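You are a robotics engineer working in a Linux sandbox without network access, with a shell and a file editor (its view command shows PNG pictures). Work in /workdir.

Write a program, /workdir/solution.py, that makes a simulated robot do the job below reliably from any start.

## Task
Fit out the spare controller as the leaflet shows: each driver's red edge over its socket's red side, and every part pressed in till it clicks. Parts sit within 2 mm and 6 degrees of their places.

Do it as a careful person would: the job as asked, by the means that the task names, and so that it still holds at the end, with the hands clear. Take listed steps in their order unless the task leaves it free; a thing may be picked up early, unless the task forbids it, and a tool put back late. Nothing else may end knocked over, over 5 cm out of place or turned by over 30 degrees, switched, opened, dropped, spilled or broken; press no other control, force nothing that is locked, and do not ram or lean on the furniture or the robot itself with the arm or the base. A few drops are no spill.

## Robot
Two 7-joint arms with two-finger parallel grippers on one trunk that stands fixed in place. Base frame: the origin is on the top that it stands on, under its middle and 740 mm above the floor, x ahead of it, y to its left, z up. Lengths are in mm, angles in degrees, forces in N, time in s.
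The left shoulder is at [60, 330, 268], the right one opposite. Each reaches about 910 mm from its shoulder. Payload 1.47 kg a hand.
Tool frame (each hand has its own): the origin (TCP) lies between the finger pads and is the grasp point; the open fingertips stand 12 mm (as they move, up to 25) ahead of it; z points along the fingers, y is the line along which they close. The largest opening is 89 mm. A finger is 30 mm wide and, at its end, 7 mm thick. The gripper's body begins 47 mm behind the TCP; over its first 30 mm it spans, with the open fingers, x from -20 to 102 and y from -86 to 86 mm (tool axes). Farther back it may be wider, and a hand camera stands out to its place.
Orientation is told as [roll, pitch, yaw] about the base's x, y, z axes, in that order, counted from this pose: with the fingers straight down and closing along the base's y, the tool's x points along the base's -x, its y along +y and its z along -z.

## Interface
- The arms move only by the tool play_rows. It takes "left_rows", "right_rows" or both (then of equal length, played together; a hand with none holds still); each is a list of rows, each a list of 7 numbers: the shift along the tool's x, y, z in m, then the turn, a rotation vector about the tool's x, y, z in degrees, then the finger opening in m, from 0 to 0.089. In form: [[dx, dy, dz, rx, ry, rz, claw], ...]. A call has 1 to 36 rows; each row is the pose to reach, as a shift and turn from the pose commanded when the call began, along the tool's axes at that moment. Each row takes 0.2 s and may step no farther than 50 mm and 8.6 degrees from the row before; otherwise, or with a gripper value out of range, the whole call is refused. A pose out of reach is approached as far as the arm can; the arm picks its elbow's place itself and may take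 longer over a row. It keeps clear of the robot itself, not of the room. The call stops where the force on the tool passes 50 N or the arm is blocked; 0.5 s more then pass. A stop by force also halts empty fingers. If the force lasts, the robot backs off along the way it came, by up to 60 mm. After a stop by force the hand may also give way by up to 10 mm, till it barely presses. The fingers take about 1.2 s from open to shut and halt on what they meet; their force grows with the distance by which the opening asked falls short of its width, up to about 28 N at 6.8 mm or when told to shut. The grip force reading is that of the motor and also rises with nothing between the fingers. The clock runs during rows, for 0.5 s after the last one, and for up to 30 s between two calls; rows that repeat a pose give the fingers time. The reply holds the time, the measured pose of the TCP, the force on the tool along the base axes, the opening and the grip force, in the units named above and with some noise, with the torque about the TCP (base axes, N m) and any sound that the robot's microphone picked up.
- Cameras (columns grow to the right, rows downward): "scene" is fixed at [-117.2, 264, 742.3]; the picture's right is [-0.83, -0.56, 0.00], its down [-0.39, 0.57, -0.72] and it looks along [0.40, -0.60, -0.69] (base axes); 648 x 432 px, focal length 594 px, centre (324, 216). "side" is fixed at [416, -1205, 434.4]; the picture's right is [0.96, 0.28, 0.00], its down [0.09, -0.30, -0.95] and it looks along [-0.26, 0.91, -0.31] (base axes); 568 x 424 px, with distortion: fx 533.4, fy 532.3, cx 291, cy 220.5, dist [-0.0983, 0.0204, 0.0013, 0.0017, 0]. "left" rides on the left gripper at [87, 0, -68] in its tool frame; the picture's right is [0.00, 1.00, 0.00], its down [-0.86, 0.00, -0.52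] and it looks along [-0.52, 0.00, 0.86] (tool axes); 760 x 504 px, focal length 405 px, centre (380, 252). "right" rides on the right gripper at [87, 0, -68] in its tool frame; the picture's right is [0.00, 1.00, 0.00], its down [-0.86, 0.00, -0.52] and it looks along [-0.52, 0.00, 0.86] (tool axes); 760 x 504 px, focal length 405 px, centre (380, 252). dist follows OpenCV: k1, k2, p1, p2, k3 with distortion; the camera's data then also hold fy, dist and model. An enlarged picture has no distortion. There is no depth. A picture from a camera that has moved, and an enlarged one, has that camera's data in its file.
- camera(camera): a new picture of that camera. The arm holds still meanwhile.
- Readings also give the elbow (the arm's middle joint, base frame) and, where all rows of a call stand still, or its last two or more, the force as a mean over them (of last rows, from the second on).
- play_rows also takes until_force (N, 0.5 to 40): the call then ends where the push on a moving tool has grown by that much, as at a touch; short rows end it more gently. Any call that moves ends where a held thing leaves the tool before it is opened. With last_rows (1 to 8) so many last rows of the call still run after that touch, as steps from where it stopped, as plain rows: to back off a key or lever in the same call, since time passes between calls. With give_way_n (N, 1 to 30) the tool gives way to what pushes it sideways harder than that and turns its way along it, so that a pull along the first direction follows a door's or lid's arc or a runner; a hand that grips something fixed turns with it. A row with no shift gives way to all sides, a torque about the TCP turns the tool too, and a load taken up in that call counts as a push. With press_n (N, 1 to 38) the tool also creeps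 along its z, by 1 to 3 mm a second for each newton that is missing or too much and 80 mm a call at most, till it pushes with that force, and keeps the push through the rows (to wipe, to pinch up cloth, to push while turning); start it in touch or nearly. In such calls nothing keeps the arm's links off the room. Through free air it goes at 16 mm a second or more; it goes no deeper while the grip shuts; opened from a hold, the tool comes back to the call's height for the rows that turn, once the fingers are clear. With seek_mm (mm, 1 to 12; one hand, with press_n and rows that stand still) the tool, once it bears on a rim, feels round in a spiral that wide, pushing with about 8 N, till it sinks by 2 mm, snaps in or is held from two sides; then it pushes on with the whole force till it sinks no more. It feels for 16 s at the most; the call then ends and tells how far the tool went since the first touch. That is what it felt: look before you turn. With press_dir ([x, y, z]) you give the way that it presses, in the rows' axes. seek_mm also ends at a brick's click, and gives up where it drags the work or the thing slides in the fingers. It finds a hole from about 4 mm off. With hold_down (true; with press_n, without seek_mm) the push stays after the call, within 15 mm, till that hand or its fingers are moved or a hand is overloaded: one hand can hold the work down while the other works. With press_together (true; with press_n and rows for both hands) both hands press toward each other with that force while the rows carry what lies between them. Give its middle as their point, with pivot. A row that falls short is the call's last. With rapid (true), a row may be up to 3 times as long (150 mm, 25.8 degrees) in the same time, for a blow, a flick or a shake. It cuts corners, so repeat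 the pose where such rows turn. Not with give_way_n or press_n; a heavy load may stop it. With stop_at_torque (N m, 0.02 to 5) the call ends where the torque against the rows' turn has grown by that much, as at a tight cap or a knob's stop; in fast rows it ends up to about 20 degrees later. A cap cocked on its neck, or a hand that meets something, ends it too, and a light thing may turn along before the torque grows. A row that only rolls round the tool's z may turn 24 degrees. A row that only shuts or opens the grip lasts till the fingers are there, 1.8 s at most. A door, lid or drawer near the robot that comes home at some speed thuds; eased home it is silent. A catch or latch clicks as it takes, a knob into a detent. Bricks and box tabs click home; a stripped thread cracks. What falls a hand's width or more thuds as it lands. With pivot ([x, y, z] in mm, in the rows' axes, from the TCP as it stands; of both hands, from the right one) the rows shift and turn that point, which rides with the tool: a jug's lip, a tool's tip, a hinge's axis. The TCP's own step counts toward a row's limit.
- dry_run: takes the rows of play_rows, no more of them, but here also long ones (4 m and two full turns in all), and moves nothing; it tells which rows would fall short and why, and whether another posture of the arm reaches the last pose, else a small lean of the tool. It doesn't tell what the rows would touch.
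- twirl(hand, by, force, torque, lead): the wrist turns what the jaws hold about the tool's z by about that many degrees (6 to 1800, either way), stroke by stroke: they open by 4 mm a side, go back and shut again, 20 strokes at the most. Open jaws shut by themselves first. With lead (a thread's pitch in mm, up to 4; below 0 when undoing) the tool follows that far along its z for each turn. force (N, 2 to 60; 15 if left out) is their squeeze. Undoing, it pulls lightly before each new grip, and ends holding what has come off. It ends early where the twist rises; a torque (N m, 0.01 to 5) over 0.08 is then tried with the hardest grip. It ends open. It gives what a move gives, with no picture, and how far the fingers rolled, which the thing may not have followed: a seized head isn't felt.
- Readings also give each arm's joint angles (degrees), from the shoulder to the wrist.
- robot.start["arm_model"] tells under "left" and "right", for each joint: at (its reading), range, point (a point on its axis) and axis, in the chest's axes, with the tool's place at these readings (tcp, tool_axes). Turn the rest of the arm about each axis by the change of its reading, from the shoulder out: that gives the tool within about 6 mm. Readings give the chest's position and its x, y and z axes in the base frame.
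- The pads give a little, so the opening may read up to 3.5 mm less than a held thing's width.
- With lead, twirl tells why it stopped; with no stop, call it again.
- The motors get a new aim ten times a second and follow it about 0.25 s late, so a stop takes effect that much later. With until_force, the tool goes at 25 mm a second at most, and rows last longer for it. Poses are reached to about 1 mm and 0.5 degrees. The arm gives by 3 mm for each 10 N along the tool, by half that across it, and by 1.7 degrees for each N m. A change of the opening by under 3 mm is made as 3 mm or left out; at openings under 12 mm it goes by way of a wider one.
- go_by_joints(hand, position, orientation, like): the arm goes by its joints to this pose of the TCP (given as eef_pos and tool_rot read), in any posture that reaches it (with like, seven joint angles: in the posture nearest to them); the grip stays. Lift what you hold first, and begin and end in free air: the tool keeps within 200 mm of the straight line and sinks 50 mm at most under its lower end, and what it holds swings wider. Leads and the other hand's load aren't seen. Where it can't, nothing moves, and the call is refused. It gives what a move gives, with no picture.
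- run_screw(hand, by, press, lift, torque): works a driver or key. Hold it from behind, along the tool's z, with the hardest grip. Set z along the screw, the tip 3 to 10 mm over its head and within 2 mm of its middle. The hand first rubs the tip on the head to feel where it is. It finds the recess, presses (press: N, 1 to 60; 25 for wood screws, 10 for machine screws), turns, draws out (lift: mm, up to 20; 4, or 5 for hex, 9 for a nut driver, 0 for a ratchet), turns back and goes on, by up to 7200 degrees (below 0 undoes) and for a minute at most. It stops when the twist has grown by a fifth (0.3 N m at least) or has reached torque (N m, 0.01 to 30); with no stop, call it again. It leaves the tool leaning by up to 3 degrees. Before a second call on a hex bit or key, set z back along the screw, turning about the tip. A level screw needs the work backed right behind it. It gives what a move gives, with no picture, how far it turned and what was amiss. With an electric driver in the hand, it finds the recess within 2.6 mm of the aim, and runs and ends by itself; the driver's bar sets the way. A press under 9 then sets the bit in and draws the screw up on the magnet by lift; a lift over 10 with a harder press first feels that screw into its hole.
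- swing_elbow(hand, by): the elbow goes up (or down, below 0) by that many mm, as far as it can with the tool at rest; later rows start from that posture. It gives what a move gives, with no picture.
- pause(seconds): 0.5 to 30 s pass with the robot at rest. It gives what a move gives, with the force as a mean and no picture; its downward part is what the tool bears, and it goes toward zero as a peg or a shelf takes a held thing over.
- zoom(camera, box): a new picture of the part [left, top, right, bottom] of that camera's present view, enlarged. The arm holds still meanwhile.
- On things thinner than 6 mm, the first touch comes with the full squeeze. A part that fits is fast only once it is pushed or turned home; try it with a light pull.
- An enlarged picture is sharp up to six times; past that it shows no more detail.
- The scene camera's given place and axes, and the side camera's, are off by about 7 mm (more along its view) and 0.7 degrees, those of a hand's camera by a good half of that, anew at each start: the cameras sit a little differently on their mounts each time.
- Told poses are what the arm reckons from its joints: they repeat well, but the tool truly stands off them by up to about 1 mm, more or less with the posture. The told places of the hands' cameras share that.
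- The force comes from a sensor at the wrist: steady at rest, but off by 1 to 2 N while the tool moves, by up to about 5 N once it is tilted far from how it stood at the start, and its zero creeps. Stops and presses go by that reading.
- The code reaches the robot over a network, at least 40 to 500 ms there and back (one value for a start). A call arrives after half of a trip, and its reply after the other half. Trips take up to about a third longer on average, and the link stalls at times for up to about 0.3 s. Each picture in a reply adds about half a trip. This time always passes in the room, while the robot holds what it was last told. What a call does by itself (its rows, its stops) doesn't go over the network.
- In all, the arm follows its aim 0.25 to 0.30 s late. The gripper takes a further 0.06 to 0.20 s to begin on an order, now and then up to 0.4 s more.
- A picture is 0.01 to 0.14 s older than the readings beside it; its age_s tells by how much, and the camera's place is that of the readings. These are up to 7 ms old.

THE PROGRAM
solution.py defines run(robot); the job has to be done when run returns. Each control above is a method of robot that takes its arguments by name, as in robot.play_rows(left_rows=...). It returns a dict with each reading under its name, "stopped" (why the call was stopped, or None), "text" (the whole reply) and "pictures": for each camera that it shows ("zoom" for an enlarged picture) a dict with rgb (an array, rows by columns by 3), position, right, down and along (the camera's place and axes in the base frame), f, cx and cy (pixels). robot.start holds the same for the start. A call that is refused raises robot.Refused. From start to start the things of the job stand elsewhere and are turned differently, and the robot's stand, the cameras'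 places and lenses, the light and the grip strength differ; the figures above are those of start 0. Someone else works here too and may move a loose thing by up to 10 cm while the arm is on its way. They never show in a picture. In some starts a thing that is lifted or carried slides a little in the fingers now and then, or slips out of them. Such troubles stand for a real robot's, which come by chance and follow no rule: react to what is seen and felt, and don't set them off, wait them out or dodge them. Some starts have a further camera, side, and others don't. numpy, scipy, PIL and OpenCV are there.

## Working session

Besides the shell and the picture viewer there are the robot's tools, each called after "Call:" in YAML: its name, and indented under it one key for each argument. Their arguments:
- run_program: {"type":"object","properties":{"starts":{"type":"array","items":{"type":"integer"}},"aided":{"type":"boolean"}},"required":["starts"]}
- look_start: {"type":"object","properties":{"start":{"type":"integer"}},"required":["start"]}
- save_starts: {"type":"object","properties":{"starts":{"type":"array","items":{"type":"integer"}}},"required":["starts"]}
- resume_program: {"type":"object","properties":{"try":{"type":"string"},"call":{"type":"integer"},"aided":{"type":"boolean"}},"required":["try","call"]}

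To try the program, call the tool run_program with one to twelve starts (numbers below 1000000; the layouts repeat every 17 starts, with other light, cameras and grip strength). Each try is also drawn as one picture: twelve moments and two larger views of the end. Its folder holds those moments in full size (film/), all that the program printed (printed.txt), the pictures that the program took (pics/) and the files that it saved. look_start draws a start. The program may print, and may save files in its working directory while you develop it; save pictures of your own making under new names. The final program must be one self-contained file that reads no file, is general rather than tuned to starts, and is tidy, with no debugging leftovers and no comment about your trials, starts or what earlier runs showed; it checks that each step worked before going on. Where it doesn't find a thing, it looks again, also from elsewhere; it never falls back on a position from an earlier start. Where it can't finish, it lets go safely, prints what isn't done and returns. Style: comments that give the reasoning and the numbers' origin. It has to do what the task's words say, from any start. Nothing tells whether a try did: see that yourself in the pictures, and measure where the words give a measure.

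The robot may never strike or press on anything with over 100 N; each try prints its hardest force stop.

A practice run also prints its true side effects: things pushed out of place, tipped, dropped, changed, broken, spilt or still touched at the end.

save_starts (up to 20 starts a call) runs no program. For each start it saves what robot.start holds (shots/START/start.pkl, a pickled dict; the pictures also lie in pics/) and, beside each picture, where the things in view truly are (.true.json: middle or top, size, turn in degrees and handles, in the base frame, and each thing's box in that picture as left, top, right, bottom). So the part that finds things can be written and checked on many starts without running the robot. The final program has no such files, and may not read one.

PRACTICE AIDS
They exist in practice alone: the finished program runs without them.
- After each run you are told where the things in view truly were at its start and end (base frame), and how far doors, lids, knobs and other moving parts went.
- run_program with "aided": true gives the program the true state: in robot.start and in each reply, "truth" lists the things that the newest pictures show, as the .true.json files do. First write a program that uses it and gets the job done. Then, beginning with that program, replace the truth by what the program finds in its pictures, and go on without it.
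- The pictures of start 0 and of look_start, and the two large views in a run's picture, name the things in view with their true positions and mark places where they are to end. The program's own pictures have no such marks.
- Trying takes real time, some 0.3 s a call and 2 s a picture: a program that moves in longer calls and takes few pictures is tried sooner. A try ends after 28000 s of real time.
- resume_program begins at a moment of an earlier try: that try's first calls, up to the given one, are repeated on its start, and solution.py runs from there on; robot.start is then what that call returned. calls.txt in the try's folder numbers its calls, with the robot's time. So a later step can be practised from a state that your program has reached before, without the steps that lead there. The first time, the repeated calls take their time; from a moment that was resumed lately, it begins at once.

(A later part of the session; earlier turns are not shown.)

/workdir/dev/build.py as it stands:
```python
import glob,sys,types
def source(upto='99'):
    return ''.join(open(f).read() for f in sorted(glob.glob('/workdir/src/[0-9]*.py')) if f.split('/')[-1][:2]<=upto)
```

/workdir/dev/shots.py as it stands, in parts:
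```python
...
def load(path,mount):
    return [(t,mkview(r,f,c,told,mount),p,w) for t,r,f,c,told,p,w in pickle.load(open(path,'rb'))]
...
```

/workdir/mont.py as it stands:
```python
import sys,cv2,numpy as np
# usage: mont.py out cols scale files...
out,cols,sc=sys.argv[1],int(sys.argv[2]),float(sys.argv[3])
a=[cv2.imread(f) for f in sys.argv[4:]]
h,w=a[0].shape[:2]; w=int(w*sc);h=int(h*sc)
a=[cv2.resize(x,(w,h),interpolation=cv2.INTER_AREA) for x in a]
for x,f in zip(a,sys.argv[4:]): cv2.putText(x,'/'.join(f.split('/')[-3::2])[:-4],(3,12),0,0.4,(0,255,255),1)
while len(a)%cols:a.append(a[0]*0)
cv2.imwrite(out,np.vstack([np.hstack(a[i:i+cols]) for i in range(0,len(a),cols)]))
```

```bash
cd /workdir && cat src/70_job.py
```

```text
# ---------------------------------------------------------------- the job

SURE = 0.5  # right fits find 0.6 to 0.9 of the edges that they expect, wrong ones less than 0.4
LOOK_RISE = 33.0  # from this far above a grip, the camera sees the whole part in front of the fingers


class Job:
    def __init__(self, robot):
        self.hand = Hand(robot)
        self.parts = [Part(*step) for step in LEAFLET]
        self.board = None
        self.held = None  # the pose of the part in the fingers, in the tool frame

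    def goal(self, part):
        return self.board @ part.seat

    def things(self):
        """Shapes and poses of the fingers and of all parts at rest."""
        return [self.hand.fingers()] + [(part.shape, self.goal(part) if part.home else part.place)
                                        for part in self.parts if part.home or part.place is not None]

    # Looking

    def survey(self):
        """Find the board and all loose parts anew, from as many lookouts as it takes."""
        loose = [part for part in self.parts if not part.home]
        for part in loose:
            part.place = None
        for lookout in LOOKOUTS:
            self.hand.travel([lookout])
            self.hand.jaws(0)  # shut fingers hide only the robot's own foot
            view = self.hand.look()
            if self.board is None:
                for guesses in board_guesses(view):
                    self.board = self.identify(BOARD, guesses, 12, 3.0, tilt=1.0)
                if self.board is None:
                    continue
                self.board = self.hand.level(self.board)
                view.place = self.hand.pose @ self.hand.lens_on_tool
            # Parts rich in edges come first: a plain fuse half fits a driver of its colour.
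            for kind in sorted(dict.fromkeys(part.kind for part in loose), key=lambda kind: -len(kind.shape.points)):
                self.search(view, kind, [part for part in loose if part.kind is kind and part.place is None])
            if all(part.place is not None for part in loose):
                return

    def search(self, view, kind, wanted):
        for guesses in part_guesses(view, kind):
            if not wanted:
                break
            known = [(part.shape, part.place) for part in self.parts if part.place is not None]
            taken = kind is not BRIDGE and any(covers(*thing, guesses[0][:3, 3], 3) for thing in [(BOARD, self.board), *known])
            place = None if taken else self.identify(kind.loose, guesses, 10, kind.depth)
            if place is not None:
                # Either way round fits a part with two like ends; take the way that needs the lesser turn.
                yaw = yaw_of(self.board) + wrap(yaw_of(place) - yaw_of(self.board), kind.period)
                wanted.pop(0).place = pose(place[:3, 3], turn(z=yaw))

    def identify(self, shape, guesses, radius, depth, tilt=0.3):
        """The pose of an upright thing near the guesses, from an enlarged picture; None if it isn't there."""
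        view = self.hand.zoom(apply(guesses[0], shape.corners), radius + 6)
        place, score = locate(view, shape, guesses, radius, [3, 3, depth, tilt, tilt, 6], around=[self.hand.fingers()])
        return place if score > SURE else None

    def measure(self, part, radius):
        """Fit the held part and the board in one picture, so that the camera's errors drop out between them."""
        hand = self.hand
        place = hand.pose @ self.held
        view = hand.zoom(np.r_[apply(place, part.shape.corners), apply(self.goal(part), part.shape.corners)], 14)
        place, score = find_held(view, part.shape, place, hand.fingers(), radius)
        if score < SURE:
            raise Trouble("it is not seen in the fingers")
        self.sight_board(view, [(part.shape, place)])
        self.held = inverse(hand.pose) @ place
        return view

    def sight_board(self, view, around):
        board, score = locate(view, BOARD, [self.board], 4, [2, 2, 2, 0.3, 0.3, 0.5],
                              around=around + self.things())
        if score < SURE:
            raise Trouble("the board is not seen")
        self.board = board

    def standing(self, part):
        """How high the part stands above its seat, seen from close by; None if it isn't in its holes."""
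        goal = self.goal(part)
        view = self.hand.zoom(apply(goal, part.shape.corners), 16)
        self.sight_board(view, [(part.shape, goal)])
        goal, around = self.goal(part), [(BOARD, self.board), *self.things()]
        fits = [refine([view], part.shape, goal @ pose([0, 0, rise]), [0.15, 0.15, 2, 0.5, 0.5, 0.5], around=around,
                       steps=(0.6, 0.4, 0.3)) for rise in np.arange(0, part.kind.legs)]
        scores = [support([view], part.shape, place, around) for place in fits]
        return (inverse(goal) @ fits[np.argmax(scores)])[2, 3] if max(scores) > SURE else None

    # Handling

    def pick(self, part):
        hand, kind = self.hand, part.kind
        hand.jaws(kind.width + 14)
        # Next to the robot's column the wrist has to lean away from it.
        grips = [kind.grip(lean) for lean in (0, 10, 20)]
        grip = grips[hand.travel(*[[shifted(part.place @ grip, [0, 0, LOOK_RISE]), shifted(part.place @ grip, [-4, 0, -2])]
                                   for grip in grips])]
        guesses = [pose([*part.place[:2, 3], kind.level], turn(z=yaw_of(part.place) + off)) for off in (0, -4, 4)]
        place = self.identify(kind.loose, guesses, 9, kind.depth)
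        if place is None:
            part.place = None
            raise Trouble("it is no longer where it was seen")
        part.place = place = pose(place[:3, 3], turn(z=yaw_of(place)))
        hand.move(shifted(place @ grip, [0, 0, kind.top - kind.bite + 5]))
        if not hand.move(place @ grip, stride=5, until_force=5):
            part.place = None
            raise Trouble("the fingers met something on their way down")
        hand.jaws(0)
        if abs(hand.width - kind.width) > 2:
            part.place = None
            raise Trouble("the fingers did not close on it")
        # The pads have centred and squared it; its height and its place along them are as seen.
        seen = inverse(hand.pose) @ place
        self.held = pose(seen[:3, 3] * [1, 0, 1], inverse(grip)[:3, :3])
        hand.holding, hand.hang, part.place = kind.width, hand.pose[2, 3] - place[2, 3] + kind.legs, None
        hand.move(shifted(hand.aim, [0, 0, 12]), stride=3)

    def carry_to(self, place):
        """The tool's pose that brings the held part's origin to that of `place`, without turning the tool."""
        return pose(place[:3, 3] - self.hand.pose[:3, :3] @ self.held[:3, 3], self.hand.aim[:3, :3])

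    def offset(self, part):
        return inverse(self.goal(part)) @ self.hand.pose @ self.held

    def hover(self, part):
        """Hold the part square to the board, its legs 12 mm over their holes."""
        hand = self.hand
        above = pose([0, 0, part.kind.legs + 12])
        for _ in range(3):
            self.measure(part, 4)
            if np.linalg.norm(turn_of(self.offset(part)) * [1, 1, 2 if part.kind is BRIDGE else 1]) < 0.8:
                return
            hand.move(self.goal(part) @ above @ inverse(self.held), stride=10)

    def feel(self, part):
        """Rest the legs on the rim of their holes and look.

        A picture tells where along a ray the part is only roughly, but the touch gives its height exactly."""
        hand, kind = self.hand, part.kind
        down, zero = -self.board[:3, 2], hand.force
        hand.move(self.carry_to(self.goal(part) @ pose([0, kind.aside, kind.legs + 5])), stride=10)
        if hand.move(self.carry_to(self.goal(part) @ pose([0, kind.aside, kind.legs - 6])), stride=1.2, until_force=3):
            raise Trouble("its legs did not meet the socket")
        hand.push(down, 0.8, 2.5, zero)
        view = self.measure(part, 1)
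        place = hand.pose @ self.held
        ray = place[:3, 3] - view.eye
        excess = self.offset(part)[2, 3] - kind.legs
        if abs(excess) > 4:
            raise Trouble("it met something other than its socket")
        self.held = inverse(hand.pose) @ shifted(place, ray * excess / (ray @ down))

    def enter(self, part, shift):
        """Lower the legs into their holes and push as hard as the grip allows. Tells whether they went in.

        Legs that found the holes' mouths sink over 1 mm under 7 N; on the rim they don't sink at all."""
        hand, legs = self.hand, part.kind.legs
        down, clicks = -self.board[:3, 2], hand.clicks
        hand.move(shifted(hand.aim, -4 * down))
        hand.move(self.carry_to(self.goal(part) @ pose([shift, 0, legs + 2.5])))
        zero = hand.force
        hand.move(self.carry_to(self.goal(part) @ pose([shift, 0, 1.5])), stride=1, until_force=5)
        for force in (6, 13, 20):  # parts begin to slide between the pads at about 23 N
            depth = legs - self.offset(part)[2, 3]
            if force > 6 and depth < 0.6:
                return False
            hand.push(down, 1.2, force, zero, rock=0.7 * (force > 13 and depth < 2.3))
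            if hand.clicks > clicks:
                hand.play([shifted(hand.aim, 1.5 * down)] * 2)  # the click comes just before the seat
                return True
        rise = self.standing(part)
        return rise is not None and rise < legs - 2.3  # with less in its holes, a part falls over when let go

    def insert(self, part):
        """Bring the held part into its holes, and let go once it stands in them."""
        hand, kind = self.hand, part.kind
        hand.travel([self.goal(part) @ pose([0, 0, rise]) @ inverse(self.held) for rise in (kind.legs + 12, -3)])
        for shift in (0, 0, 0.7, -0.7, 1.4, -1.4):  # x, across the camera's view, is the least sure
            self.hover(part)
            self.feel(part)
            if self.enter(part, shift):
                return self.let_go(kind)
            hand.move(shifted(hand.aim, hand.pose[:3, 3] - hand.aim[:3, 3] + [0, 0, 12]), stride=5)
        raise Trouble("its legs do not go in")

    def let_go(self, kind):
        hand = self.hand
        hand.play([between(hand.aim, hand.pose, 0.8)])  # take off the load first
        hand.jaws(kind.width + 8)
        hand.move(shifted(hand.aim, [0, 0, LOOK_RISE]), stride=10)

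    def press(self, part):
        """Push on the part's top with shut fingertips; a catch takes 35 N at the most."""
        hand, kind = self.hand, part.kind
        over = self.goal(part) @ upright(0, 0, kind.top + fingertips(0))
        down = -self.board[:3, 2]
        hand.jaws(0)
        hand.move(shifted(over, -10 * down), stride=15)
        zero = hand.force
        hand.move(shifted(over, 4 * down), stride=1.5, until_force=4)
        hand.push(down, 1.5, 38, zero)
        if hand.force[2] - zero[2] < 30:
            hand.play([shifted(hand.aim, 1.5 * down)] * 2)  # the click comes just before the seat
        hand.move(shifted(over, -12 * down), stride=6)
        hand.move(shifted(self.goal(part) @ kind.grip(), -LOOK_RISE * down))

    def make_way(self):
        """A bridge that stands over the board is in the way of every other part: set it down beside the board."""
        bridge = self.parts[-1]
        seats = [part.seat[:3, 3] + [x, 0, 0] for part in self.parts[:-1] if not part.home for x in (-10, 10)]
        if bridge.place is None or not seats or not covers(bridge.shape, bridge.place, apply(self.board, seats), 18):
            return
        self.pick(bridge)
        self.set_down(bridge)

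    def set_down(self, part):
        """Stand the held part on the table beyond the board, as near to it as the other parts allow."""
        hand = self.hand
        others = np.array([other.place[:3, 3] for other in self.parts if other.place is not None]).reshape(-1, 3)
        spots = [pose([*apply(self.board, [x, y, 0])[:2], part.kind.legs], turn(z=yaw_of(self.board)))
                 for x in (75, 95, 115) for y in (0, 25, -25, 50, -50)]
        spot = next((spot for spot in spots if not covers(part.shape, spot, others, 35)), spots[0])
        hand.travel([shifted(spot, [0, 0, rise]) @ inverse(self.held) for rise in (10, -4)])
        hand.move(shifted(hand.aim, [0, 0, -18]), stride=2, until_force=4)
        part.place = pose([*(hand.pose @ self.held)[:2, 3], part.kind.legs], spot[:3, :3])
        self.let_go(part.kind)

    def fit(self, part):
        if part.place is None:
            self.survey()
        if part.place is None:
            raise Trouble("it is not found")
        self.make_way()
        self.pick(part)
        clicks = self.hand.clicks
        self.insert(part)
        if self.hand.clicks == clicks:
            self.press(part)
        for _ in range(3):
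            rise = self.standing(part)
            if rise is None:
                raise Trouble("it is not seen in its holes")
            if rise < 0.7:
                part.home = True
                return
            self.press(part)
        raise Trouble("it does not go home")

    def run(self):
        hand = self.hand
        hand.retire()
        hand.take_posture(POSTURES[0])
        hand.travel([LOOKOUTS[0]])
        hand.calibrate()
        for part in self.parts:
            for _ in range(5):
                try:
                    self.fit(part)
                    break
                except Trouble as trouble:
                    print(f"{part.name}: {trouble}")
                    if hand.holding:
                        return
                    hand.jaws(part.kind.width + 14)
            else:
                break
        hand.retire()


def run(robot):
    job = Job(robot)
    job.run()
    left = [part.name for part in job.parts if not part.home]
    print("Not done: " + ", ".join(left) if left else "All ten parts are pressed home.")
```

```bash
cd /workdir && cat dev/trace.py dev/skip.py dev/make.py dev/edit.py dev/resume.py dev/sum.py dev/lg.sh; cat dev/kin.py; cat dev/show.py; python3 dev/truth.py | head -40
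```

```text
import traceback as _tb
_shots=[]
def _fmt(a):
    if isinstance(a,Part): return a.name
    if isinstance(a,Kind): return a.name
    if isinstance(a,np.ndarray) and a.shape==(4,4): return f'{a[:3,3]}{turn_of(a)}'
    if isinstance(a,(View,Shape,list)): return type(a).__name__
    if isinstance(a,float): return f'{a:.2f}'
    return str(a)
def _wrap(cls,name,after=None):
    f=getattr(cls,name)
    def g(self,*a,**k):
        log('>>',name,*map(_fmt,a))
        try: r=f(self,*a,**k)
        except Trouble as e:
            log('<< TROUBLE',name,e); raise
        log('<<',name,_fmt(r),after(self,*a) if after else '')
        return r
    setattr(cls,name,g)
_locate=locate
def locate(view,shape,guesses,radius,*a,**k):
    t=_time.process_time(); p,s=_locate(view,shape,guesses,radius,*a,**k)
    log(f'   locate pic{_spy.npic} n={len(shape.low)} g={len(guesses)} r={radius} -> {_fmt(p)} s={s:.2f} d={p[:3,3]-guesses[0][:3,3]} cpu={_time.process_time()-t:.1f}')
    _shots.append((_spy.npic,view.f,view.centre,view.place,view.size,shape.low,shape.high,shape.paints,shape.radii,p,s))
    return p,s
_off=lambda j,p,*a:'off '+_fmt(j.offset(p))
for _n in [n for n in vars(Job) if not n.startswith('_') and n not in ('goal','things','offset','carry_to','identify','search','sight_board','run')]:
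    _wrap(Job,_n,_off if _n in ('measure','feel','enter') else (lambda j,p,*a:'held '+_fmt(j.held)) if _n=='pick' else None)
_wrap(Hand,'calibrate',lambda h:_fmt(h.lens_on_tool))
_states={}
_init=Job.__init__
def _snap(job,n):
    h=job.hand
    _states[n]=_pickle.dumps(dict(job={k:v for k,v in vars(job).items() if k not in('hand','parts')},hand={k:v for k,v in vars(h).items() if k not in('robot','lens')},
        lens=(h.lens.f,h.lens.centre,h.lens.size),parts=[{k:v for k,v in vars(p).items() if k not in('kind','shape')} for p in job.parts]))
def _init2(job,robot):
    if 'STATE' in globals():
        st=_pickle.loads(STATE); job.parts=[Part(*s) for s in LEAFLET]; vars(job).update(st['job'])
        for p,d in zip(job.parts,st['parts']): vars(p).update(d)
        h=job.hand=Hand.__new__(Hand); vars(h).update(st['hand']); h.robot=robot
        h.lens=View.__new__(View); h.lens.f,h.lens.centre,h.lens.size=st['lens']
    else: _init(job,robot)
    robot.hook=lambda n:_snap(job,n)
Job.__init__=_init2
_run=run
def run(robot):
    global _spy
    _spy=Spy(robot)
    try: globals().get('experiment',_run)(_spy)
    except Exception:
        log(_tb.format_exc()); print(_tb.format_exc()[-300:])
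    _pickle.dump(_states,open('states.pkl','wb'))
    _pickle.dump(_shots,open('fits.pkl','wb'))
def experiment(robot):
    j=Job(robot); h=j.hand
    h.retire(); h.take_posture(POSTURES[0]); h.travel([LOOKOUTS[0]]); h.calibrate()
    for part in list(j.parts):
        for _ in range(3):
            try: j.fit(part); break
            except Trouble as e:
                print(part.name,e)
                if h.holding: return
                h.jaws(part.kind.width+14)
                if 'slipped' in str(e):
                    h.travel([raised(h.aim,130)]); h.look()
                    if part.kind.depth<1: j.parts.remove(part); break
                if 'not found' in str(e): j.parts.remove(part); break
    h.retire()
import sys; sys.path.insert(0,'/workdir/dev')
from build import source
s=source()
if len(sys.argv)>1:
    s+=open('/workdir/dev/logwrap.py').read()+''.join(open(f).read() for f in sys.argv[1:])
else: s=s.rstrip()+'\n'
open('/workdir/solution.py','w').write(s)
compile(s,'solution.py','exec')
def sub(p,*pairs):
    p='/workdir/src/'+p; s=open(p).read()
    for a,b in pairs:
        assert s.count(a)==1,(p,a,s.count(a)); s=s.replace(a,b)
    open(p,'w').write(s)
"""python3 dev/resume.py RUN call exp.py : solution.py = src + trace + state of RUN after that call + experiment(robot)"""
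import sys,pickle; sys.path.insert(0,'/workdir/dev')
from build import source
st=pickle.load(open(sys.argv[1]+'/states.pkl','rb'))[int(sys.argv[2])]
s=source()+open('/workdir/dev/logwrap.py').read()+open('/workdir/dev/trace.py').read()+f'STATE={st!r}\n'+open(sys.argv[3]).read()
open('/workdir/solution.py','w').write(s); compile(s,'s','exec')
"""python3 dev/sum.py runs/018_* : one line per part"""
import sys,re
for run in sys.argv[1:]:
    L=open(run+'/log.txt').read().split('\n'); print('==',run.split('/')[-1],[l for l in open(run+'/printed.txt').read().split('\n') if l][-1:][0][:90] if open(run+'/printed.txt').read().strip() else '')
    cur=[];F=0;n='';last=None
    for l in L:
        m=re.match(r'#(\d+) ',l)
        if m: n=m[1]
        m=re.search(r' F=\[[^,]*,[^,]*, ([^\]]*)\]',l)
        if m: F=float(m[1])
        if l.startswith('>> fit'):
            name=l[7:].replace(' driver in socket','').replace(' fuse in the','').replace(' holder','').replace(' in its socket','').replace('fan ','').replace(' in its posts','')
            if name!=last: cur.append('|'+name+'#'+n)
            last=name
        elif l.startswith('>> survey'): cur.append('S')
        elif l.startswith('>> set_down'): cur.append('SETDOWN')
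        elif 'go_by_joints' in l and int(n)>3: cur.append('J')
        elif l.startswith('<< enter'): cur.append(('e' if 'True' in l else 'MISS')+re.search(r'off \[\s*\S+\s+\S+\s+([^\]\s]+)',l)[1][:4])
        elif l.startswith('<< standing'): cur.append('s'+l.split()[2][:4])
        elif l.startswith('>> press'): cur.append('P')
        elif l.startswith('<< TROUBLE fit'): cur.append('!['+l[15:]+' #'+n+']')
        elif 'Error' in l: cur.append(l)
        m=re.search(r'heard: ([^\']*)',l)
        if m: cur.append(f'{m[1].replace("snap","*")}{F:.0f}')
    print(' '.join(cur))
grep -v ' zoom \| camera ' $1 | sed -e "s/play_rows {'right_rows': //" -e 's/\["right joints allow[^"]*"/[/' -e 's/ q=\[[^]]*\]//' -e 's/ T=\[[^]]*\]//' -e "s/'[0-9]*x\.\.\[[^]]*\]'//" -e 's/stop=None//' -e 's/(right hand): the force on the tool changed by as much as was asked/FORCE/' -e "s,; the commanded pose now lies.*,," | cut -c1-${2:-200}
import pickle, numpy as np
from scipy.spatial.transform import Rotation as Rot
from scipy.optimize import least_squares
S=pickle.load(open('/workdir/shots/0/start.pkl','rb'))
R0=np.diag([-1.,1.,-1.])
def rpy2R(rpy): return Rot.from_euler('xyz',rpy,degrees=True).as_matrix()@R0
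def fk(q,side='right',full=False):
    m=S['arm_model'][side]; R=np.eye(3); t=np.zeros(3); pts=[];axs=[]
    for a,p,q0,qq in zip(m['axis'],m['point'],m['at'],q):
        a=np.array(a)/np.linalg.norm(a); p=np.array(p)
        pts.append(R@p+t+[0,0,268]); axs.append(R@a)
        r=Rot.from_rotvec(a*np.radians(qq-q0)).as_matrix()
        t=R@(p-r@p)+t; R=R@r
    P=R@np.array(m['tcp'])+t+[0,0,268]; T=R@np.array(m['tool_axes']).T
    return (P,T,np.array(pts),np.array(axs)) if full else (P,T)
def ik(p,R,q0,fix=None,side='right'):
    rg=np.array(S['arm_model'][side]['range'])
    def f(q):
        P,T=fk(q,side); e=[*(P-p),*(Rot.from_matrix(T@R.T).as_rotvec()*200)]
        if fix: e.append(q[fix[0]]-fix[1])
        return e
    r=least_squares(f,q0,max_nfev=60)
    return r.x,np.abs(r.fun).max()
if __name__=='__main__':
    np.set_printoptions(precision=0,suppress=True,linewidth=150)
    for r in [220,170,140,111]:
        print('r',r)
        q=np.array([0,-40,0,180,0,40,0.])
        for j5 in range(0,181,15):
            best=None
            for q0 in [q,np.array([0,-30,20,170,j5,-40,170.]),np.array([-40,-80,40,175,j5,60,40.]),np.array([40,-80,-40,175,j5,-60,140.]),np.array([40,-60,-60,175,j5,-60,-140.])]:
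                x,e=ik(np.array([60+r,-330,25]),rpy2R([0,0,180]),q0,(4,j5))
                x=(x+180)%360-180; x[3]%=360
                if e<0.1 and x[3]<200:
                    P,T,pts,ax=fk(x,full=True)
                    key=tuple(np.round(x/3))
                    if best is None: best=set()
                    if key in best or x[1]>0: continue
                    best.add(key)
                    print('  ',j5,x,'elbow',pts[3],'wrist',pts[4])
"""python3 dev/show.py RUN cols scale pic [pic...] : pictures with the logged fits drawn in (pic<0: bare)"""
import sys,pickle,glob; sys.path.insert(0,'/workdir/dev')
from build import source
exec(source())
np.set_printoptions(precision=2,suppress=True,linewidth=170)
def fits(run):
    out={}
    for n,f,c,place,size,lo,hi,pa,ra,p,s in pickle.load(open(run+'/fits.pkl','rb')):
        out.setdefault(n,[]).append((f,c,place,list(zip(lo,hi,pa,ra)),p,s))
    return out
def picture(run,n):
    calls=[int(l.split()[0][1:]) for l in open(run+'/log.txt') if l.startswith('#') and l.split()[1] in ('zoom','camera')]
    files=sorted((f for f in glob.glob(run+'/pics/*.png') if not f.split('/')[-1].startswith('000')),key=lambda f:int(f.split('/')[-1].split('_')[0]))
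    return cv2.imread(files[calls.index(n)])
def view_of(run,n,F):
    f,c,place=F[n][0][:3]; return View(dict(rgb=picture(run,n)[...,::-1],f=f,cx=c[0]+.5,cy=c[1]+.5),place)
def draw(view,shape,place,around=(),img=None):
    im=view.rgb[...,::-1].copy() if img is None else img
    e=Edges(view,shape,place,around)
    if not len(e.index): return im
    o,w=e.match(view,0.3); t=e.normals[:,::-1]*[1,-1]*e.reach[:,None]*0.6
    for p,d,ww in zip(e.pixels,t,w):
        cv2.line(im,tuple(np.round((p-d)*16).astype(int)),tuple(np.round((p+d)*16).astype(int)),(0,255,0) if ww>0.2 else (255,0,255),1,cv2.LINE_AA,4)
    return im
def sheet(ims,out,cols=2,sc=1):
    ims=[cv2.resize(i,(int(760*sc),int(504*sc)),interpolation=cv2.INTER_AREA) for i in ims]
    while len(ims)%cols: ims.append(ims[0]*0)
    cv2.imwrite(out,np.vstack([np.hstack(ims[i:i+cols]) for i in range(0,len(ims),cols)]))
if __name__=='__main__':
    run=sys.argv[1]; F=fits(run); ims=[]
    for n in map(int,sys.argv[4:]):
        im=picture(run,abs(n))
        if n in F:
            v=view_of(run,n,F)
            for f,c,place,b,p,s in F[n][:1]: im=draw(v,Shape(b),p,img=im)
        cv2.putText(im,str(abs(n)),(5,22),0,.8,(0,255,255),2); ims.append(im)
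    sheet(ims,'/tmp/s.png',int(sys.argv[2]),float(sys.argv[3]))
0: B(137,-131,0) B(188,-80,0) B(241,-130,0) G(189,-130,0) G(136,-81,0) r(283,-473,-18) b(195,-444,-18) y(239,-458,-18) R(326,-487,-18) BR(391,-396,-1) 
1: B(232,-239,4) B(281,-186,4) B(336,-232,4) G(284,-236,4) G(229,-190,4) r(375,-568,17) b(287,-595,17) y(331,-581,17) R(419,-555,17) BR(377,-378,30) L(588,-387,-5) 
2: B(181,-239,-6) B(238,-195,-6) B(284,-251,-6) G(232,-245,-6) G(186,-190,-6) r(304,-584,-23) b(219,-548,-23) y(261,-566,-23) R(346,-602,-23) BR(369,-406,3) L(539,-379,8) 
3: B(241,-240,-10) B(301,-199,-10) B(343,-258,-10) G(292,-249,-10) G(250,-190,-10) r(171,-607,-14) b(81,-584,-14) y(126,-596,-14) R(215,-618,-14) BR(314,-430,-18) 
4: B(193,-248,-5) B(249,-203,-5) B(297,-257,-5) G(245,-252,-5) G(198,-198,-5) r(336,-573,-2) b(244,-569,-2) y(290,-571,-2) R(382,-575,-2) BR(375,-411,-9) 
5: B(134,-230,-11) B(194,-191,-11) B(236,-250,-11) G(185,-240,-11) G(143,-181,-11) r(234,-578,4) b(142,-585,4) y(188,-582,4) R(280,-575,4) BR(342,-405,0) 
6: B(284,-258,-1) B(337,-209,-1) B(388,-260,-1) G(336,-259,-1) G(285,-208,-1) r(207,-599,-1) b(115,-597,-1) y(161,-598,-1) R(253,-600,-1) BR(366,-442,-31) 
7: B(180,-141,-11) B(241,-102,-11) B(282,-161,-11) G(231,-151,-11) G(189,-92,-11) r(307,-525,-24) b(223,-487,-24) y(265,-506,-24) R(349,-544,-24) BR(331,-320,2) 
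8: B(139,-252,-8) B(197,-209,-8) B(242,-266,-8) G(190,-259,-8) G(146,-202,-8) r(182,-569,10) b(92,-585,10) y(137,-577,10) R(228,-561,10) BR(383,-342,-27) 
9: B(254,-244,5) B(302,-189,5) B(358,-235,5) G(306,-239,5) G(250,-194,5) r(341,-579,26) b(258,-619,26) y(299,-599,26) R(382,-559,26) BR(372,-414,11) 
10: B(148,-250,3) B(197,-198,3) B(252,-245,3) G(200,-248,3) G(145,-200,3) r(249,-606,26) b(166,-646,26) y(207,-626,26) R(290,-586,26) BR(312,-438,-18) 
11: B(237,-239,-13) B(299,-202,-13) B(338,-262,-13) G(287,-250,-13) G(248,-190,-13) r(343,-568,17) b(255,-596,17) y(299,-582,17) R(387,-555,17) BR(353,-401,-4) 
12: B(182,-256,13) B(222,-196,13) B(284,-233,13) G(233,-244,13) G(171,-207,13) r(262,-615,9) b(171,-630,9) y(216,-623,9) R(307,-608,9) BR(361,-401,13) 
13: B(266,-244,-8) B(325,-202,-8) B(369,-259,-8) G(318,-251,-8) G(273,-195,-8) r(279,-589,-19) b(192,-559,-19) y(236,-574,-19) R(323,-604,-19) BR(377,-396,13) 
14: B(141,-159,8) B(185,-103,8) B(244,-145,8) G(192,-152,8) G(134,-110,8) r(283,-516,-25) b(199,-477,-25) y(241,-497,-25) R(325,-535,-25) BR(352,-299,-2) L(558,-315,16) 
15: B(177,-263,-7) B(235,-219,-7) B(280,-275,-7) G(229,-269,-7) G(183,-213,-7) r(203,-611,-8) b(112,-598,-8) y(157,-605,-8) R(248,-618,-8) BR(347,-493,-17) 
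16: B(138,-142,-10) B(198,-102,-10) B(241,-160,-10) G(189,-151,-10) G(147,-93,-10) r(313,-465,20) b(226,-497,20) y(270,-481,20) R(356,-450,20) BR(358,-294,11) L(561,-298,5) 
```

```bash
cd /workdir && cat dev/logwrap.py; python3 dev/sum.py runs/021_start9 runs/021_start10 runs/021_start13 runs/021_start16 runs/021_start1; grep -n "dry_run\|go_by" runs/021_start9/log.txt | tail -22 | cut -c1-520
```

```text
# ================= dev only
import pickle as _pickle, time as _time
np.set_printoptions(precision=2, suppress=True, linewidth=170)
_LOG = open('log.txt', 'w')
def log(*a):
    print(*a, file=_LOG, flush=True)
class Spy:
    def __init__(s, robot):
        s._r = robot; s.start = robot.start; s.Refused = robot.Refused; s.n = 0; s.hook = None; s.npic = 0; s.shots = []; s.verbose = True
    def __getattr__(s, name):
        f = getattr(s._r, name)
        def call(**kw):
            if s.hook: s.hook(s.n)
            s.n += 1
            opts = {k: (v if not k.endswith('rows') or k == 'last_rows' else f"{len(v)}x..{np.array(v[-1])*[1e3,1e3,1e3,1,1,1,1e3]}") for k, v in kw.items()}
            try:
                r = f(**kw)
            except Exception as e:
                log(f'#{s.n} {name} {opts} REFUSED {e}'); raise
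            if name in ('camera', 'zoom'):
                s.npic = s.n; log(f'#{s.n} {name} {kw.get("camera")}')
            elif name == 'dry_run':
                log(f'#{s.n} dry {opts} -> {r["text"][:260]!r}')
            else:
                known = ('time_s', 'left_', 'right_', 'chest')
                extra = [l for l in r['text'].split('\n') if not l.startswith(known)]
                log(f'#{s.n} {name} {opts} t={r.get("time_s")} p={r["right_eef_pos"]} r={r["right_tool_rot"]} F={r["right_contact_force"]} T={r["right_torque"]} w={r["right_width"]} g={r["right_grip_force"]} q={np.round(r["right_joint angles"]).astype(int).tolist()} stop={r["stopped"]} {extra}')
            return r
        return call
== 021_start9 red fuse in the 10 A holder it is out of reach
|blue X#5 S *21 e-0.0 s0.10 |blue Y#49 s0.78 e0.99 P *26 s0.01 |blue Z#90 *19 e0.05 s0.06 |gold E1#119 *16 e0.05 s0.07 |gold E2#148 *15 e0.15 s0.10 |red 10 A#176 J J J J J J ![it is out of reach #209]
== 021_start10 red fuse in the 10 A holder it is out of reach
|blue X#5 S SETDOWN s0.82 e1.1 P *29 s0.01 |blue Y#76 *13 e0.15 s0.07 |blue Z#104 s0.73 e0.98 P *23 s0.03 |gold E1#146 *4 e-0.2 s0.06 |gold E2#174 *15 e0.05 s0.07 |red 10 A#202 J J J ![it is out of reach #221] J J J J J J ![it is out of reach #255]
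== 021_start13 yellow fuse in the 20 A holder it slipped out of the fingers
|blue X#5 S s0.71 e1.03 P *23 s0.01 |blue Y#60 *20 e0.25 s0.08 |blue Z#89 *15 e-0.0 s0.07 |gold E1#117 ![it is no longer where it was seen #121] S *13 e-0.0 s0.04 |gold E2#161 s0.66 e0.91 P *20 s0.01 |red 10 A#202 *12 e0.3 s-0.3 |blue 15 A#233 *11 e0.3 s0.08 |yellow 20 A#263 ![it slipped out of the fingers #273] |relay#277 s5.05 MISS5.33 s5.07 MISS5.28 s5.00 MISS5.33 s4.05 e4. P *23 s-0.4 |bridge#373 s0.81 e0.37 P *27 s-0.1
== 021_start16 relay in its socket it is no longer where it was seen
|blue X#5 S *19 e0.25 s0.04 |blue Y#49 s0.82 e0.99 P *24 s-0.0 |blue Z#90 *17 e0.15 s0.04 |gold E1#119 *18 e0.05 s0.05 |gold E2#148 s0.81 e1.04 P *27 s-0.0 |red 10 A#192 *13 e0.1 s0.15 |blue 15 A#222 *13 e-0.2 s0.13 |yellow 20 A#252 *15 e-0. s0.08 |relay#283 J J J ![it is no longer where it was seen #302] S ![it is no longer where it was seen #313] S ![it is no longer where it was seen #324] |bridge#325 s0.72 e0.56 P *32 s-0.1
== 021_start1 
|blue X#5 S s0.87 e1.11 P *26 s0.03 |blue Y#61 *20 e-0.1 s0.09 |blue Z#90 *16 e0.35 s0.07 |gold E1#118 s0.77 e1.02 P *27 s0.04 |gold E2#160 *21 e-0.0 s0.10 |red 10 A#190 s2.50 e2.71 P *15 s0.17 |blue 15 A#232 *9 e0. s-0.0 |yellow 20 A#261 *14 e-0.2 s-0.0 |relay#292 *17 e-0.5 s-0.4 |bridge#324 s0.84 e0.58 P *31 s-0.1
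2:#2 go_by_joints {'hand': 'right', 'position': [260.0, -330.0, 330.0], 'orientation': [0.0, 0.0, 180.0], 'like': [95, -30, -80, 150, 125, -45, -110]} t=12.5 p=[259.6, -329.8, 330.5] r=[-0.1, 0.1, 179.8] F=[0.2, 0.2, 0.2] T=[-0.04, 0.03, 0.0] w=88.8 g=0.1 q=[66, -37, -35, 126, 159, -86, -142] stop=None []
337:#182 go_by_joints {'hand': 'right', 'position': [260.0, -330.0, 330.0], 'orientation': [0.0, 0.0, 180.0], 'like': [95, -30, -80, 150, 125, -45, -110]} t=238.8 p=[260.0, -329.6, 330.3] r=[-0.1, 0.0, -179.9] F=[0.2, 0.1, 0.3] T=[-0.01, 0.02, -0.01] w=32.8 g=0.1 q=[74, -41, -38, 126, 156, -88, -136] stop=None []
342:#187 go_by_joints {'hand': 'right', 'position': [260.0, -330.0, 330.0], 'orientation': [0.0, 0.0, 180.0], 'like': [-95, -30, 80, 150, -125, -45, 110]} REFUSED it found no way there; nothing moved
347:#192 go_by_joints {'hand': 'right', 'position': [260.0, -330.0, 330.0], 'orientation': [0.0, 0.0, 180.0], 'like': [-70, -74, 29, 139, 30, 111, -50]} t=247.4 p=[259.5, -330.0, 330.3] r=[-0.1, 0.0, 179.9] F=[0.2, 0.1, 0.1] T=[-0.01, 0.01, -0.01] w=32.8 g=0.1 q=[-65, -72, 28, 139, 28, 108, -46] stop=None []
360:#202 go_by_joints {'hand': 'right', 'position': [260.0, -330.0, 330.0], 'orientation': [0.0, 0.0, 180.0], 'like': [95, -30, -80, 150, 125, -45, -110]} REFUSED it found no way there; nothing moved
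363:#205 go_by_joints {'hand': 'right', 'position': [260.0, -330.0, 330.0], 'orientation': [0.0, 0.0, 180.0], 'like': [-95, -30, 80, 150, -125, -45, 110]} REFUSED it found no way there; nothing moved
366:#208 go_by_joints {'hand': 'right', 'position': [260.0, -330.0, 330.0], 'orientation': [0.0, 0.0, 180.0], 'like': [-70, -74, 29, 139, 30, 111, -50]} t=264.4 p=[260.3, -329.8, 329.8] r=[0.0, 0.0, -179.8] F=[0.1, 0.2, 0.1] T=[-0.03, 0.02, -0.01] w=19.3 g=27.7 q=[-66, -72, 28, 139, 28, 109, -47] stop=None []
```

```bash
cd /workdir && grep -n " dry " runs/021_start9/log.txt | sed -n '11,24p' | cut -c1-400; grep -o 'q=\[[^]]*\]' runs/021_start1/log.txt | awk 'NR%22==0' | tr '\n' ' '; python3 - <<'E'
import pickle
S=pickle.load(open('/workdir/shots/0/start.pkl','rb'))
print(S['arm_model']['right'])
E
```

```text
279:#150 dry {'right_rows': '4x..[ -28.68 -240.87   43.82    0.25   -0.28   -4.64   23.9 ]'} -> 'every row is in reach'
289:#157 dry {'right_rows': '4x..[  2.29 270.8    4.79   0.02   0.15   4.81   0.  ]'} -> 'every row is in reach'
333:#178 dry {'right_rows': '4x..[ 61.45 115.31  44.08  -0.02   0.05 -25.51  33.2 ]'} -> 'right hand would fall short: row 2, 3, 4 (row 2: joint 6, 7 at its end (1 is at the shoulder); short by 11.0 mm and 2.0 degrees; another posture of the arm reaches the last pose)'
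334:#179 dry {'right_rows': '4x..[ 65.36 113.45  42.54  -2.24  -9.79 -25.44  33.2 ]'} -> 'right hand would fall short: row 2, 3 (row 2: joint 6, 7 at its end (1 is at the shoulder); short by 6.0 mm and 1.0 degrees; another posture of the arm reaches the last pose)'
335:#180 dry {'right_rows': '4x..[ 69.16 111.63  41.82  -4.47 -19.62 -25.24  33.2 ]'} -> 'right hand would fall short: row 2, 3 (row 2: joint 6, 7 at its end (1 is at the shoulder); short by 7.0 mm and 2.0 degrees; another posture of the arm reaches the last pose)'
338:#183 dry {'right_rows': '4x..[ 76.92 249.73 290.7   -0.1   -0.02 -25.48  33.2 ]'} -> 'right hand would fall short: row 2, 3, 4 (row 2: joint 6, 7 at its end (1 is at the shoulder); short by 19.0 mm and 1.0 degrees; another posture of the arm reaches the last pose)'
339:#184 dry {'right_rows': '4x..[ 80.84 247.86 289.17  -2.32  -9.86 -25.41  33.2 ]'} -> 'right hand would fall short: row 2, 3 (row 2: joint 6, 7 at its end (1 is at the shoulder); short by 11.0 mm and 1.0 degrees; another posture of the arm reaches the last pose)'
340:#185 dry {'right_rows': '4x..[ 84.64 246.04 288.45  -4.54 -19.69 -25.2   33.2 ]'} -> 'right hand would fall short: row 2, 3 (row 2: joint 6, 7 at its end (1 is at the shoulder); short by 12.0 mm and 1.0 degrees; another posture of the arm reaches the last pose)'
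343:#188 dry {'right_rows': '4x..[ 77.   249.23 290.48  -0.1   -0.02 -25.48  33.2 ]'} -> 'right hand would fall short: row 2, 3, 4 (row 2: joint 6, 7 at its end (1 is at the shoulder); short by 18.0 mm and 1.0 degrees; another posture of the arm reaches the last pose)'
344:#189 dry {'right_rows': '4x..[ 80.92 247.36 288.95  -2.32  -9.86 -25.41  33.2 ]'} -> 'right hand would fall short: row 2, 3 (row 2: joint 6, 7 at its end (1 is at the shoulder); short by 11.0 mm and 1.0 degrees; another posture of the arm reaches the last pose)'
345:#190 dry {'right_rows': '4x..[ 84.72 245.54 288.23  -4.54 -19.69 -25.2   33.2 ]'} -> 'right hand would fall short: row 2, 3 (row 2: joint 6, 7 at its end (1 is at the shoulder); short by 12.0 mm and 1.0 degrees; another posture of the arm reaches the last pose)'
348:#193 dry {'right_rows': '4x..[ 78.29 249.06 290.7   -0.1   -0.02 -25.68  33.2 ]'} -> 'every row is in reach'
358:#200 dry {'right_rows': '4x..[  -6.23 -264.65    6.17    0.02    0.23   26.05    0.  ]'} -> 'right hand would fall short: row 4 (row 4: joint 2, 4 at its end (1 is at the shoulder); short by 22.0 mm and 0.0 degrees; another posture of the arm reaches the last pose)'
361:#203 dry {'right_rows': '4x..[-42.08  -5.17 283.     0.02   0.23  26.05   0.  ]'} -> 'right hand would fall short: row 4 (row 4: joint 2, 4 at its end (1 is at the shoulder); short by 22.0 mm and 0.0 degrees; another posture of the arm reaches the last pose)'
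q=[94, -28, -82, 155, 133, -40, -128] q=[142, -31, -108, 139, 132, -42, -113] q=[120, -14, -80, 157, 150, -29, -118] q=[146, -16, -95, 152, 148, -31, -106] q=[78, -48, -83, 153, 118, -56, -135] q=[76, -51, -87, 151, 114, -58, -139] q=[84, -41, -65, 168, 126, -48, -112] q=[83, -41, -65, 168, 126, -47, -112] q=[80, -56, -74, 169, 112, -60, -113] q=[71, -60, -76, 166, 111, -64, -124] q=[62, -62, -77, 162, 111, -67, -138] q=[82, -54, -76, 155, 119, -63, -126] q=[82, -53, -76, 154, 119, -63, -127] {'at': [-87.03, -15.3, -1.63, 116.39, -0.31, 78.81, 91.46], 'range': [[-175.0, 175.0], [-116.0, 118.0], [-175.0, 175.0], [-3.0, 181.0], [-175.0, 175.0], [-95.0, 178.0], [-175.0, 175.0]], 'point': [[60.0, -330.0, 0.0], [60.0, -330.0, 0.0], [56.0, -252.8, 282.6], [57.1, -303.4, 296.5], [65.6, -654.3, 306.7], [65.6, -654.3, 306.7], [67.7, -730.4, 209.8]], 'axis': [[0.0, 0.0, 1.0], [0.9987, 0.0518, 0.0], [-0.0137, 0.2636, 0.9645], [0.9997, 0.0244, 0.0075], [0.0253, -0.981, -0.1924], [0.9997, 0.0254, 0.0021], [0.0022, -0.0016, -1.0]], 'slides': [False, False, False, False, False, False, False], 'tcp': [68.1, -730.7, 60.0], 'tool_axes': [[-1.0, 0.0001, -0.0022], [0.0001, 1.0, -0.0016], [0.0022, -0.0016, -1.0]]}
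```

```bash
cd /workdir && python3 mont.py /tmp/m.png 2 1.0 shots/0/pics/*scene.png shots/9/pics/*scene.png shots/0/pics/*side.png shots/3/pics/*scene.png; ls shots/0/pics shots/9/pics; grep -h -o "out of reach, approached[^']*" runs/*/log.txt | head -3; python3 -c "
import json
for t in json.load(open('shots/9/pics/000_scene.true.json')): print(t)" | cut -c1-220 | head -30
```

```text
shots/0/pics:
000_left.json
000_left.png
000_left.true.json
000_right.json
000_right.png
000_right.true.json
000_scene.json
000_scene.png
000_scene.true.json
000_side.json
000_side.png
000_side.true.json

shots/9/pics:
000_left.json
000_left.png
000_left.true.json
000_right.json
000_right.png
000_right.true.json
000_scene.json
000_scene.png
000_scene.true.json
000_side.json
000_side.png
000_side.true.json
out of reach, approached as far as the arm can: row 2 (row 2: joint 6, 7 at its end (1 is at the shoulder); short by 9.0 mm and 0.0 degrees)
out of reach, approached as far as the arm can: row 1 (row 1: joint 6, 7 at its end (1 is at the shoulder); short by 10.0 mm and 1.0 degrees)
out of reach, approached as far as the arm can: row 4 (row 4: joint 6, 7 at its end (1 is at the shoulder); short by 7.0 mm and 1.0 degrees)
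time_s
things
```

View /tmp/m.png

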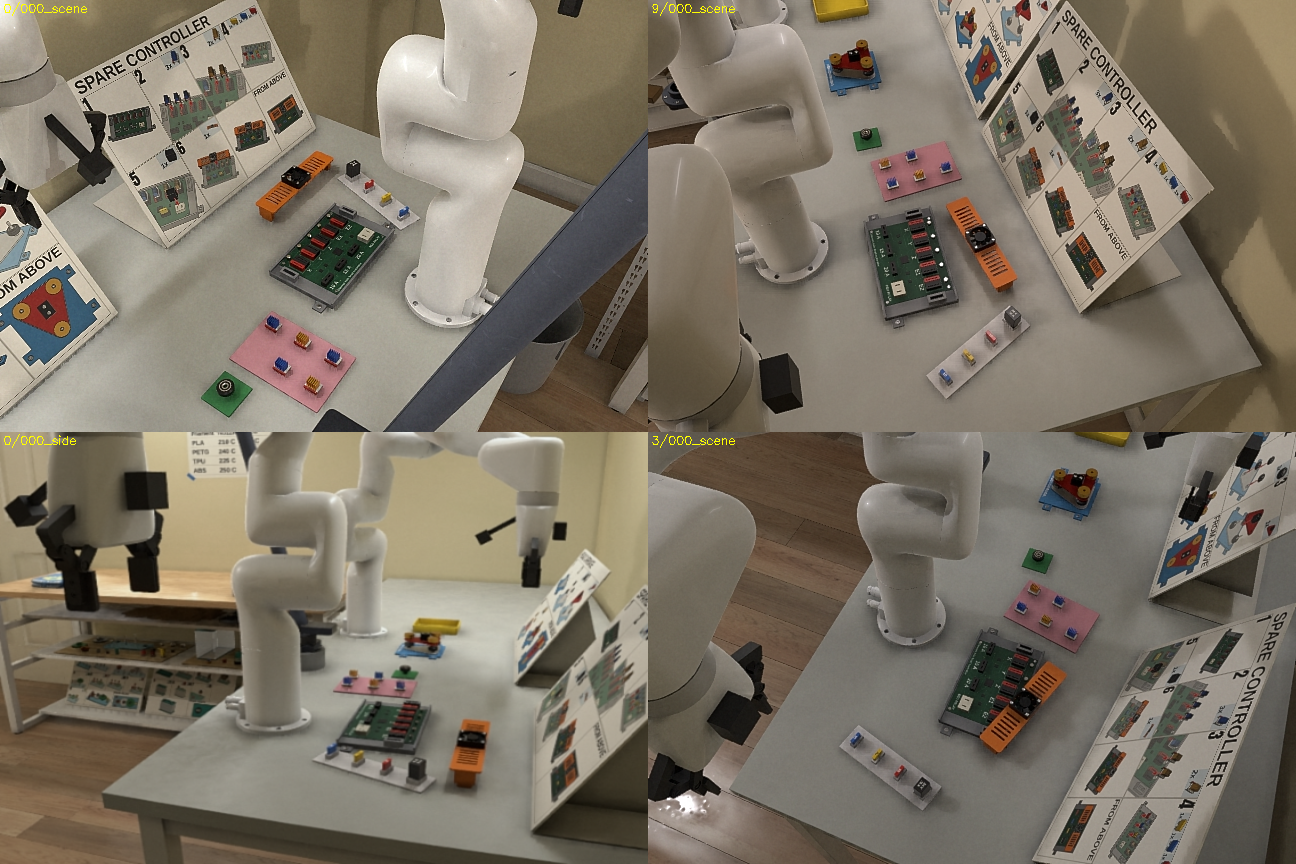

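```bash
cd /workdir && grep -n "zoom\|camera" runs/021_start13/log.txt | awk -F'[# ]' '{printf "%s ", $2}' | cut -c1-600; echo; python3 dev/show.py runs/021_start13 2 0.9 -8 -276 -270 -289 2>&1 | tail -2
```

```text
5 9 10 11 12 13 14 15 16 17 18 19 20 24 31 35 44 60 64 71 75 89 93 100 104 117 121 126 127 128 129 130 131 132 133 137 144 148 161 165 172 176 186 202 206 213 217 233 237 244 248 263 267 277 281 288 292 303 305 309 320 322 326 337 339 343 355 373 377 384 389 400 417 

                            ~~~~~~~~~~~^^^
ValueError: 8 is not in list
```

```bash
cd /workdir && python3 dev/show.py runs/021_start13 2 0.9 -9 -10 -277 -292 2>&1 | tail -2; sed -n '/^#270 /,/^#278 /p' runs/021_start13/log.txt > /tmp/l.txt; sh dev/lg.sh /tmp/l.txt 330
```

```text
#270 } t=378.3 p=[235.4, -574.7, 41.8] r=[0.0, -0.1, 162.3] F=[0.2, -0.1, -0.2] w=19.2 g=27.9  []
#271 } t=380.2 p=[235.0, -574.6, 53.3] r=[0.0, -0.1, 162.3] F=[0.1, -0.2, -0.2] w=19.2 g=27.6  []
<< pick None held [ 0.04 -0.   29.15][180.  -0.   0.]
>> insert yellow fuse in the 20 A holder
#272 dry {'right_rows': } -> 'every row is in reach'
#273 } t=383.8 p=[220.1, -418.6, 68.4] r=[-0.1, -0.3, 179.5] F=[-0.1, -0.2, -0.1] w=12.8 g=1.0  []
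<< TROUBLE insert it slipped out of the fingers
<< TROUBLE fit it slipped out of the fingers
#274 } t=385.4 p=[220.0, -418.7, 68.5] r=[-0.1, -0.3, 179.5] F=[-0.1, -0.1, -0.2] w=32.8 g=0.0  []
#275 dry {'right_rows': } -> 'every row is in reach'
#276 } t=387.4 p=[220.3, -418.8, 130.0] r=[-0.1, -0.2, 179.5] F=[0.2, -0.3, -0.3] w=32.8 g=0.0  []
>> fit relay in its socket
>> make_way
<< make_way None 
>> pick relay in its socket
#278 } t=389.5 p=[220.3, -418.8, 129.9] r=[-0.1, -0.3, 179.5] F=[0.1, -0.3, -0.3] w=36.0 g=0.1  []
```

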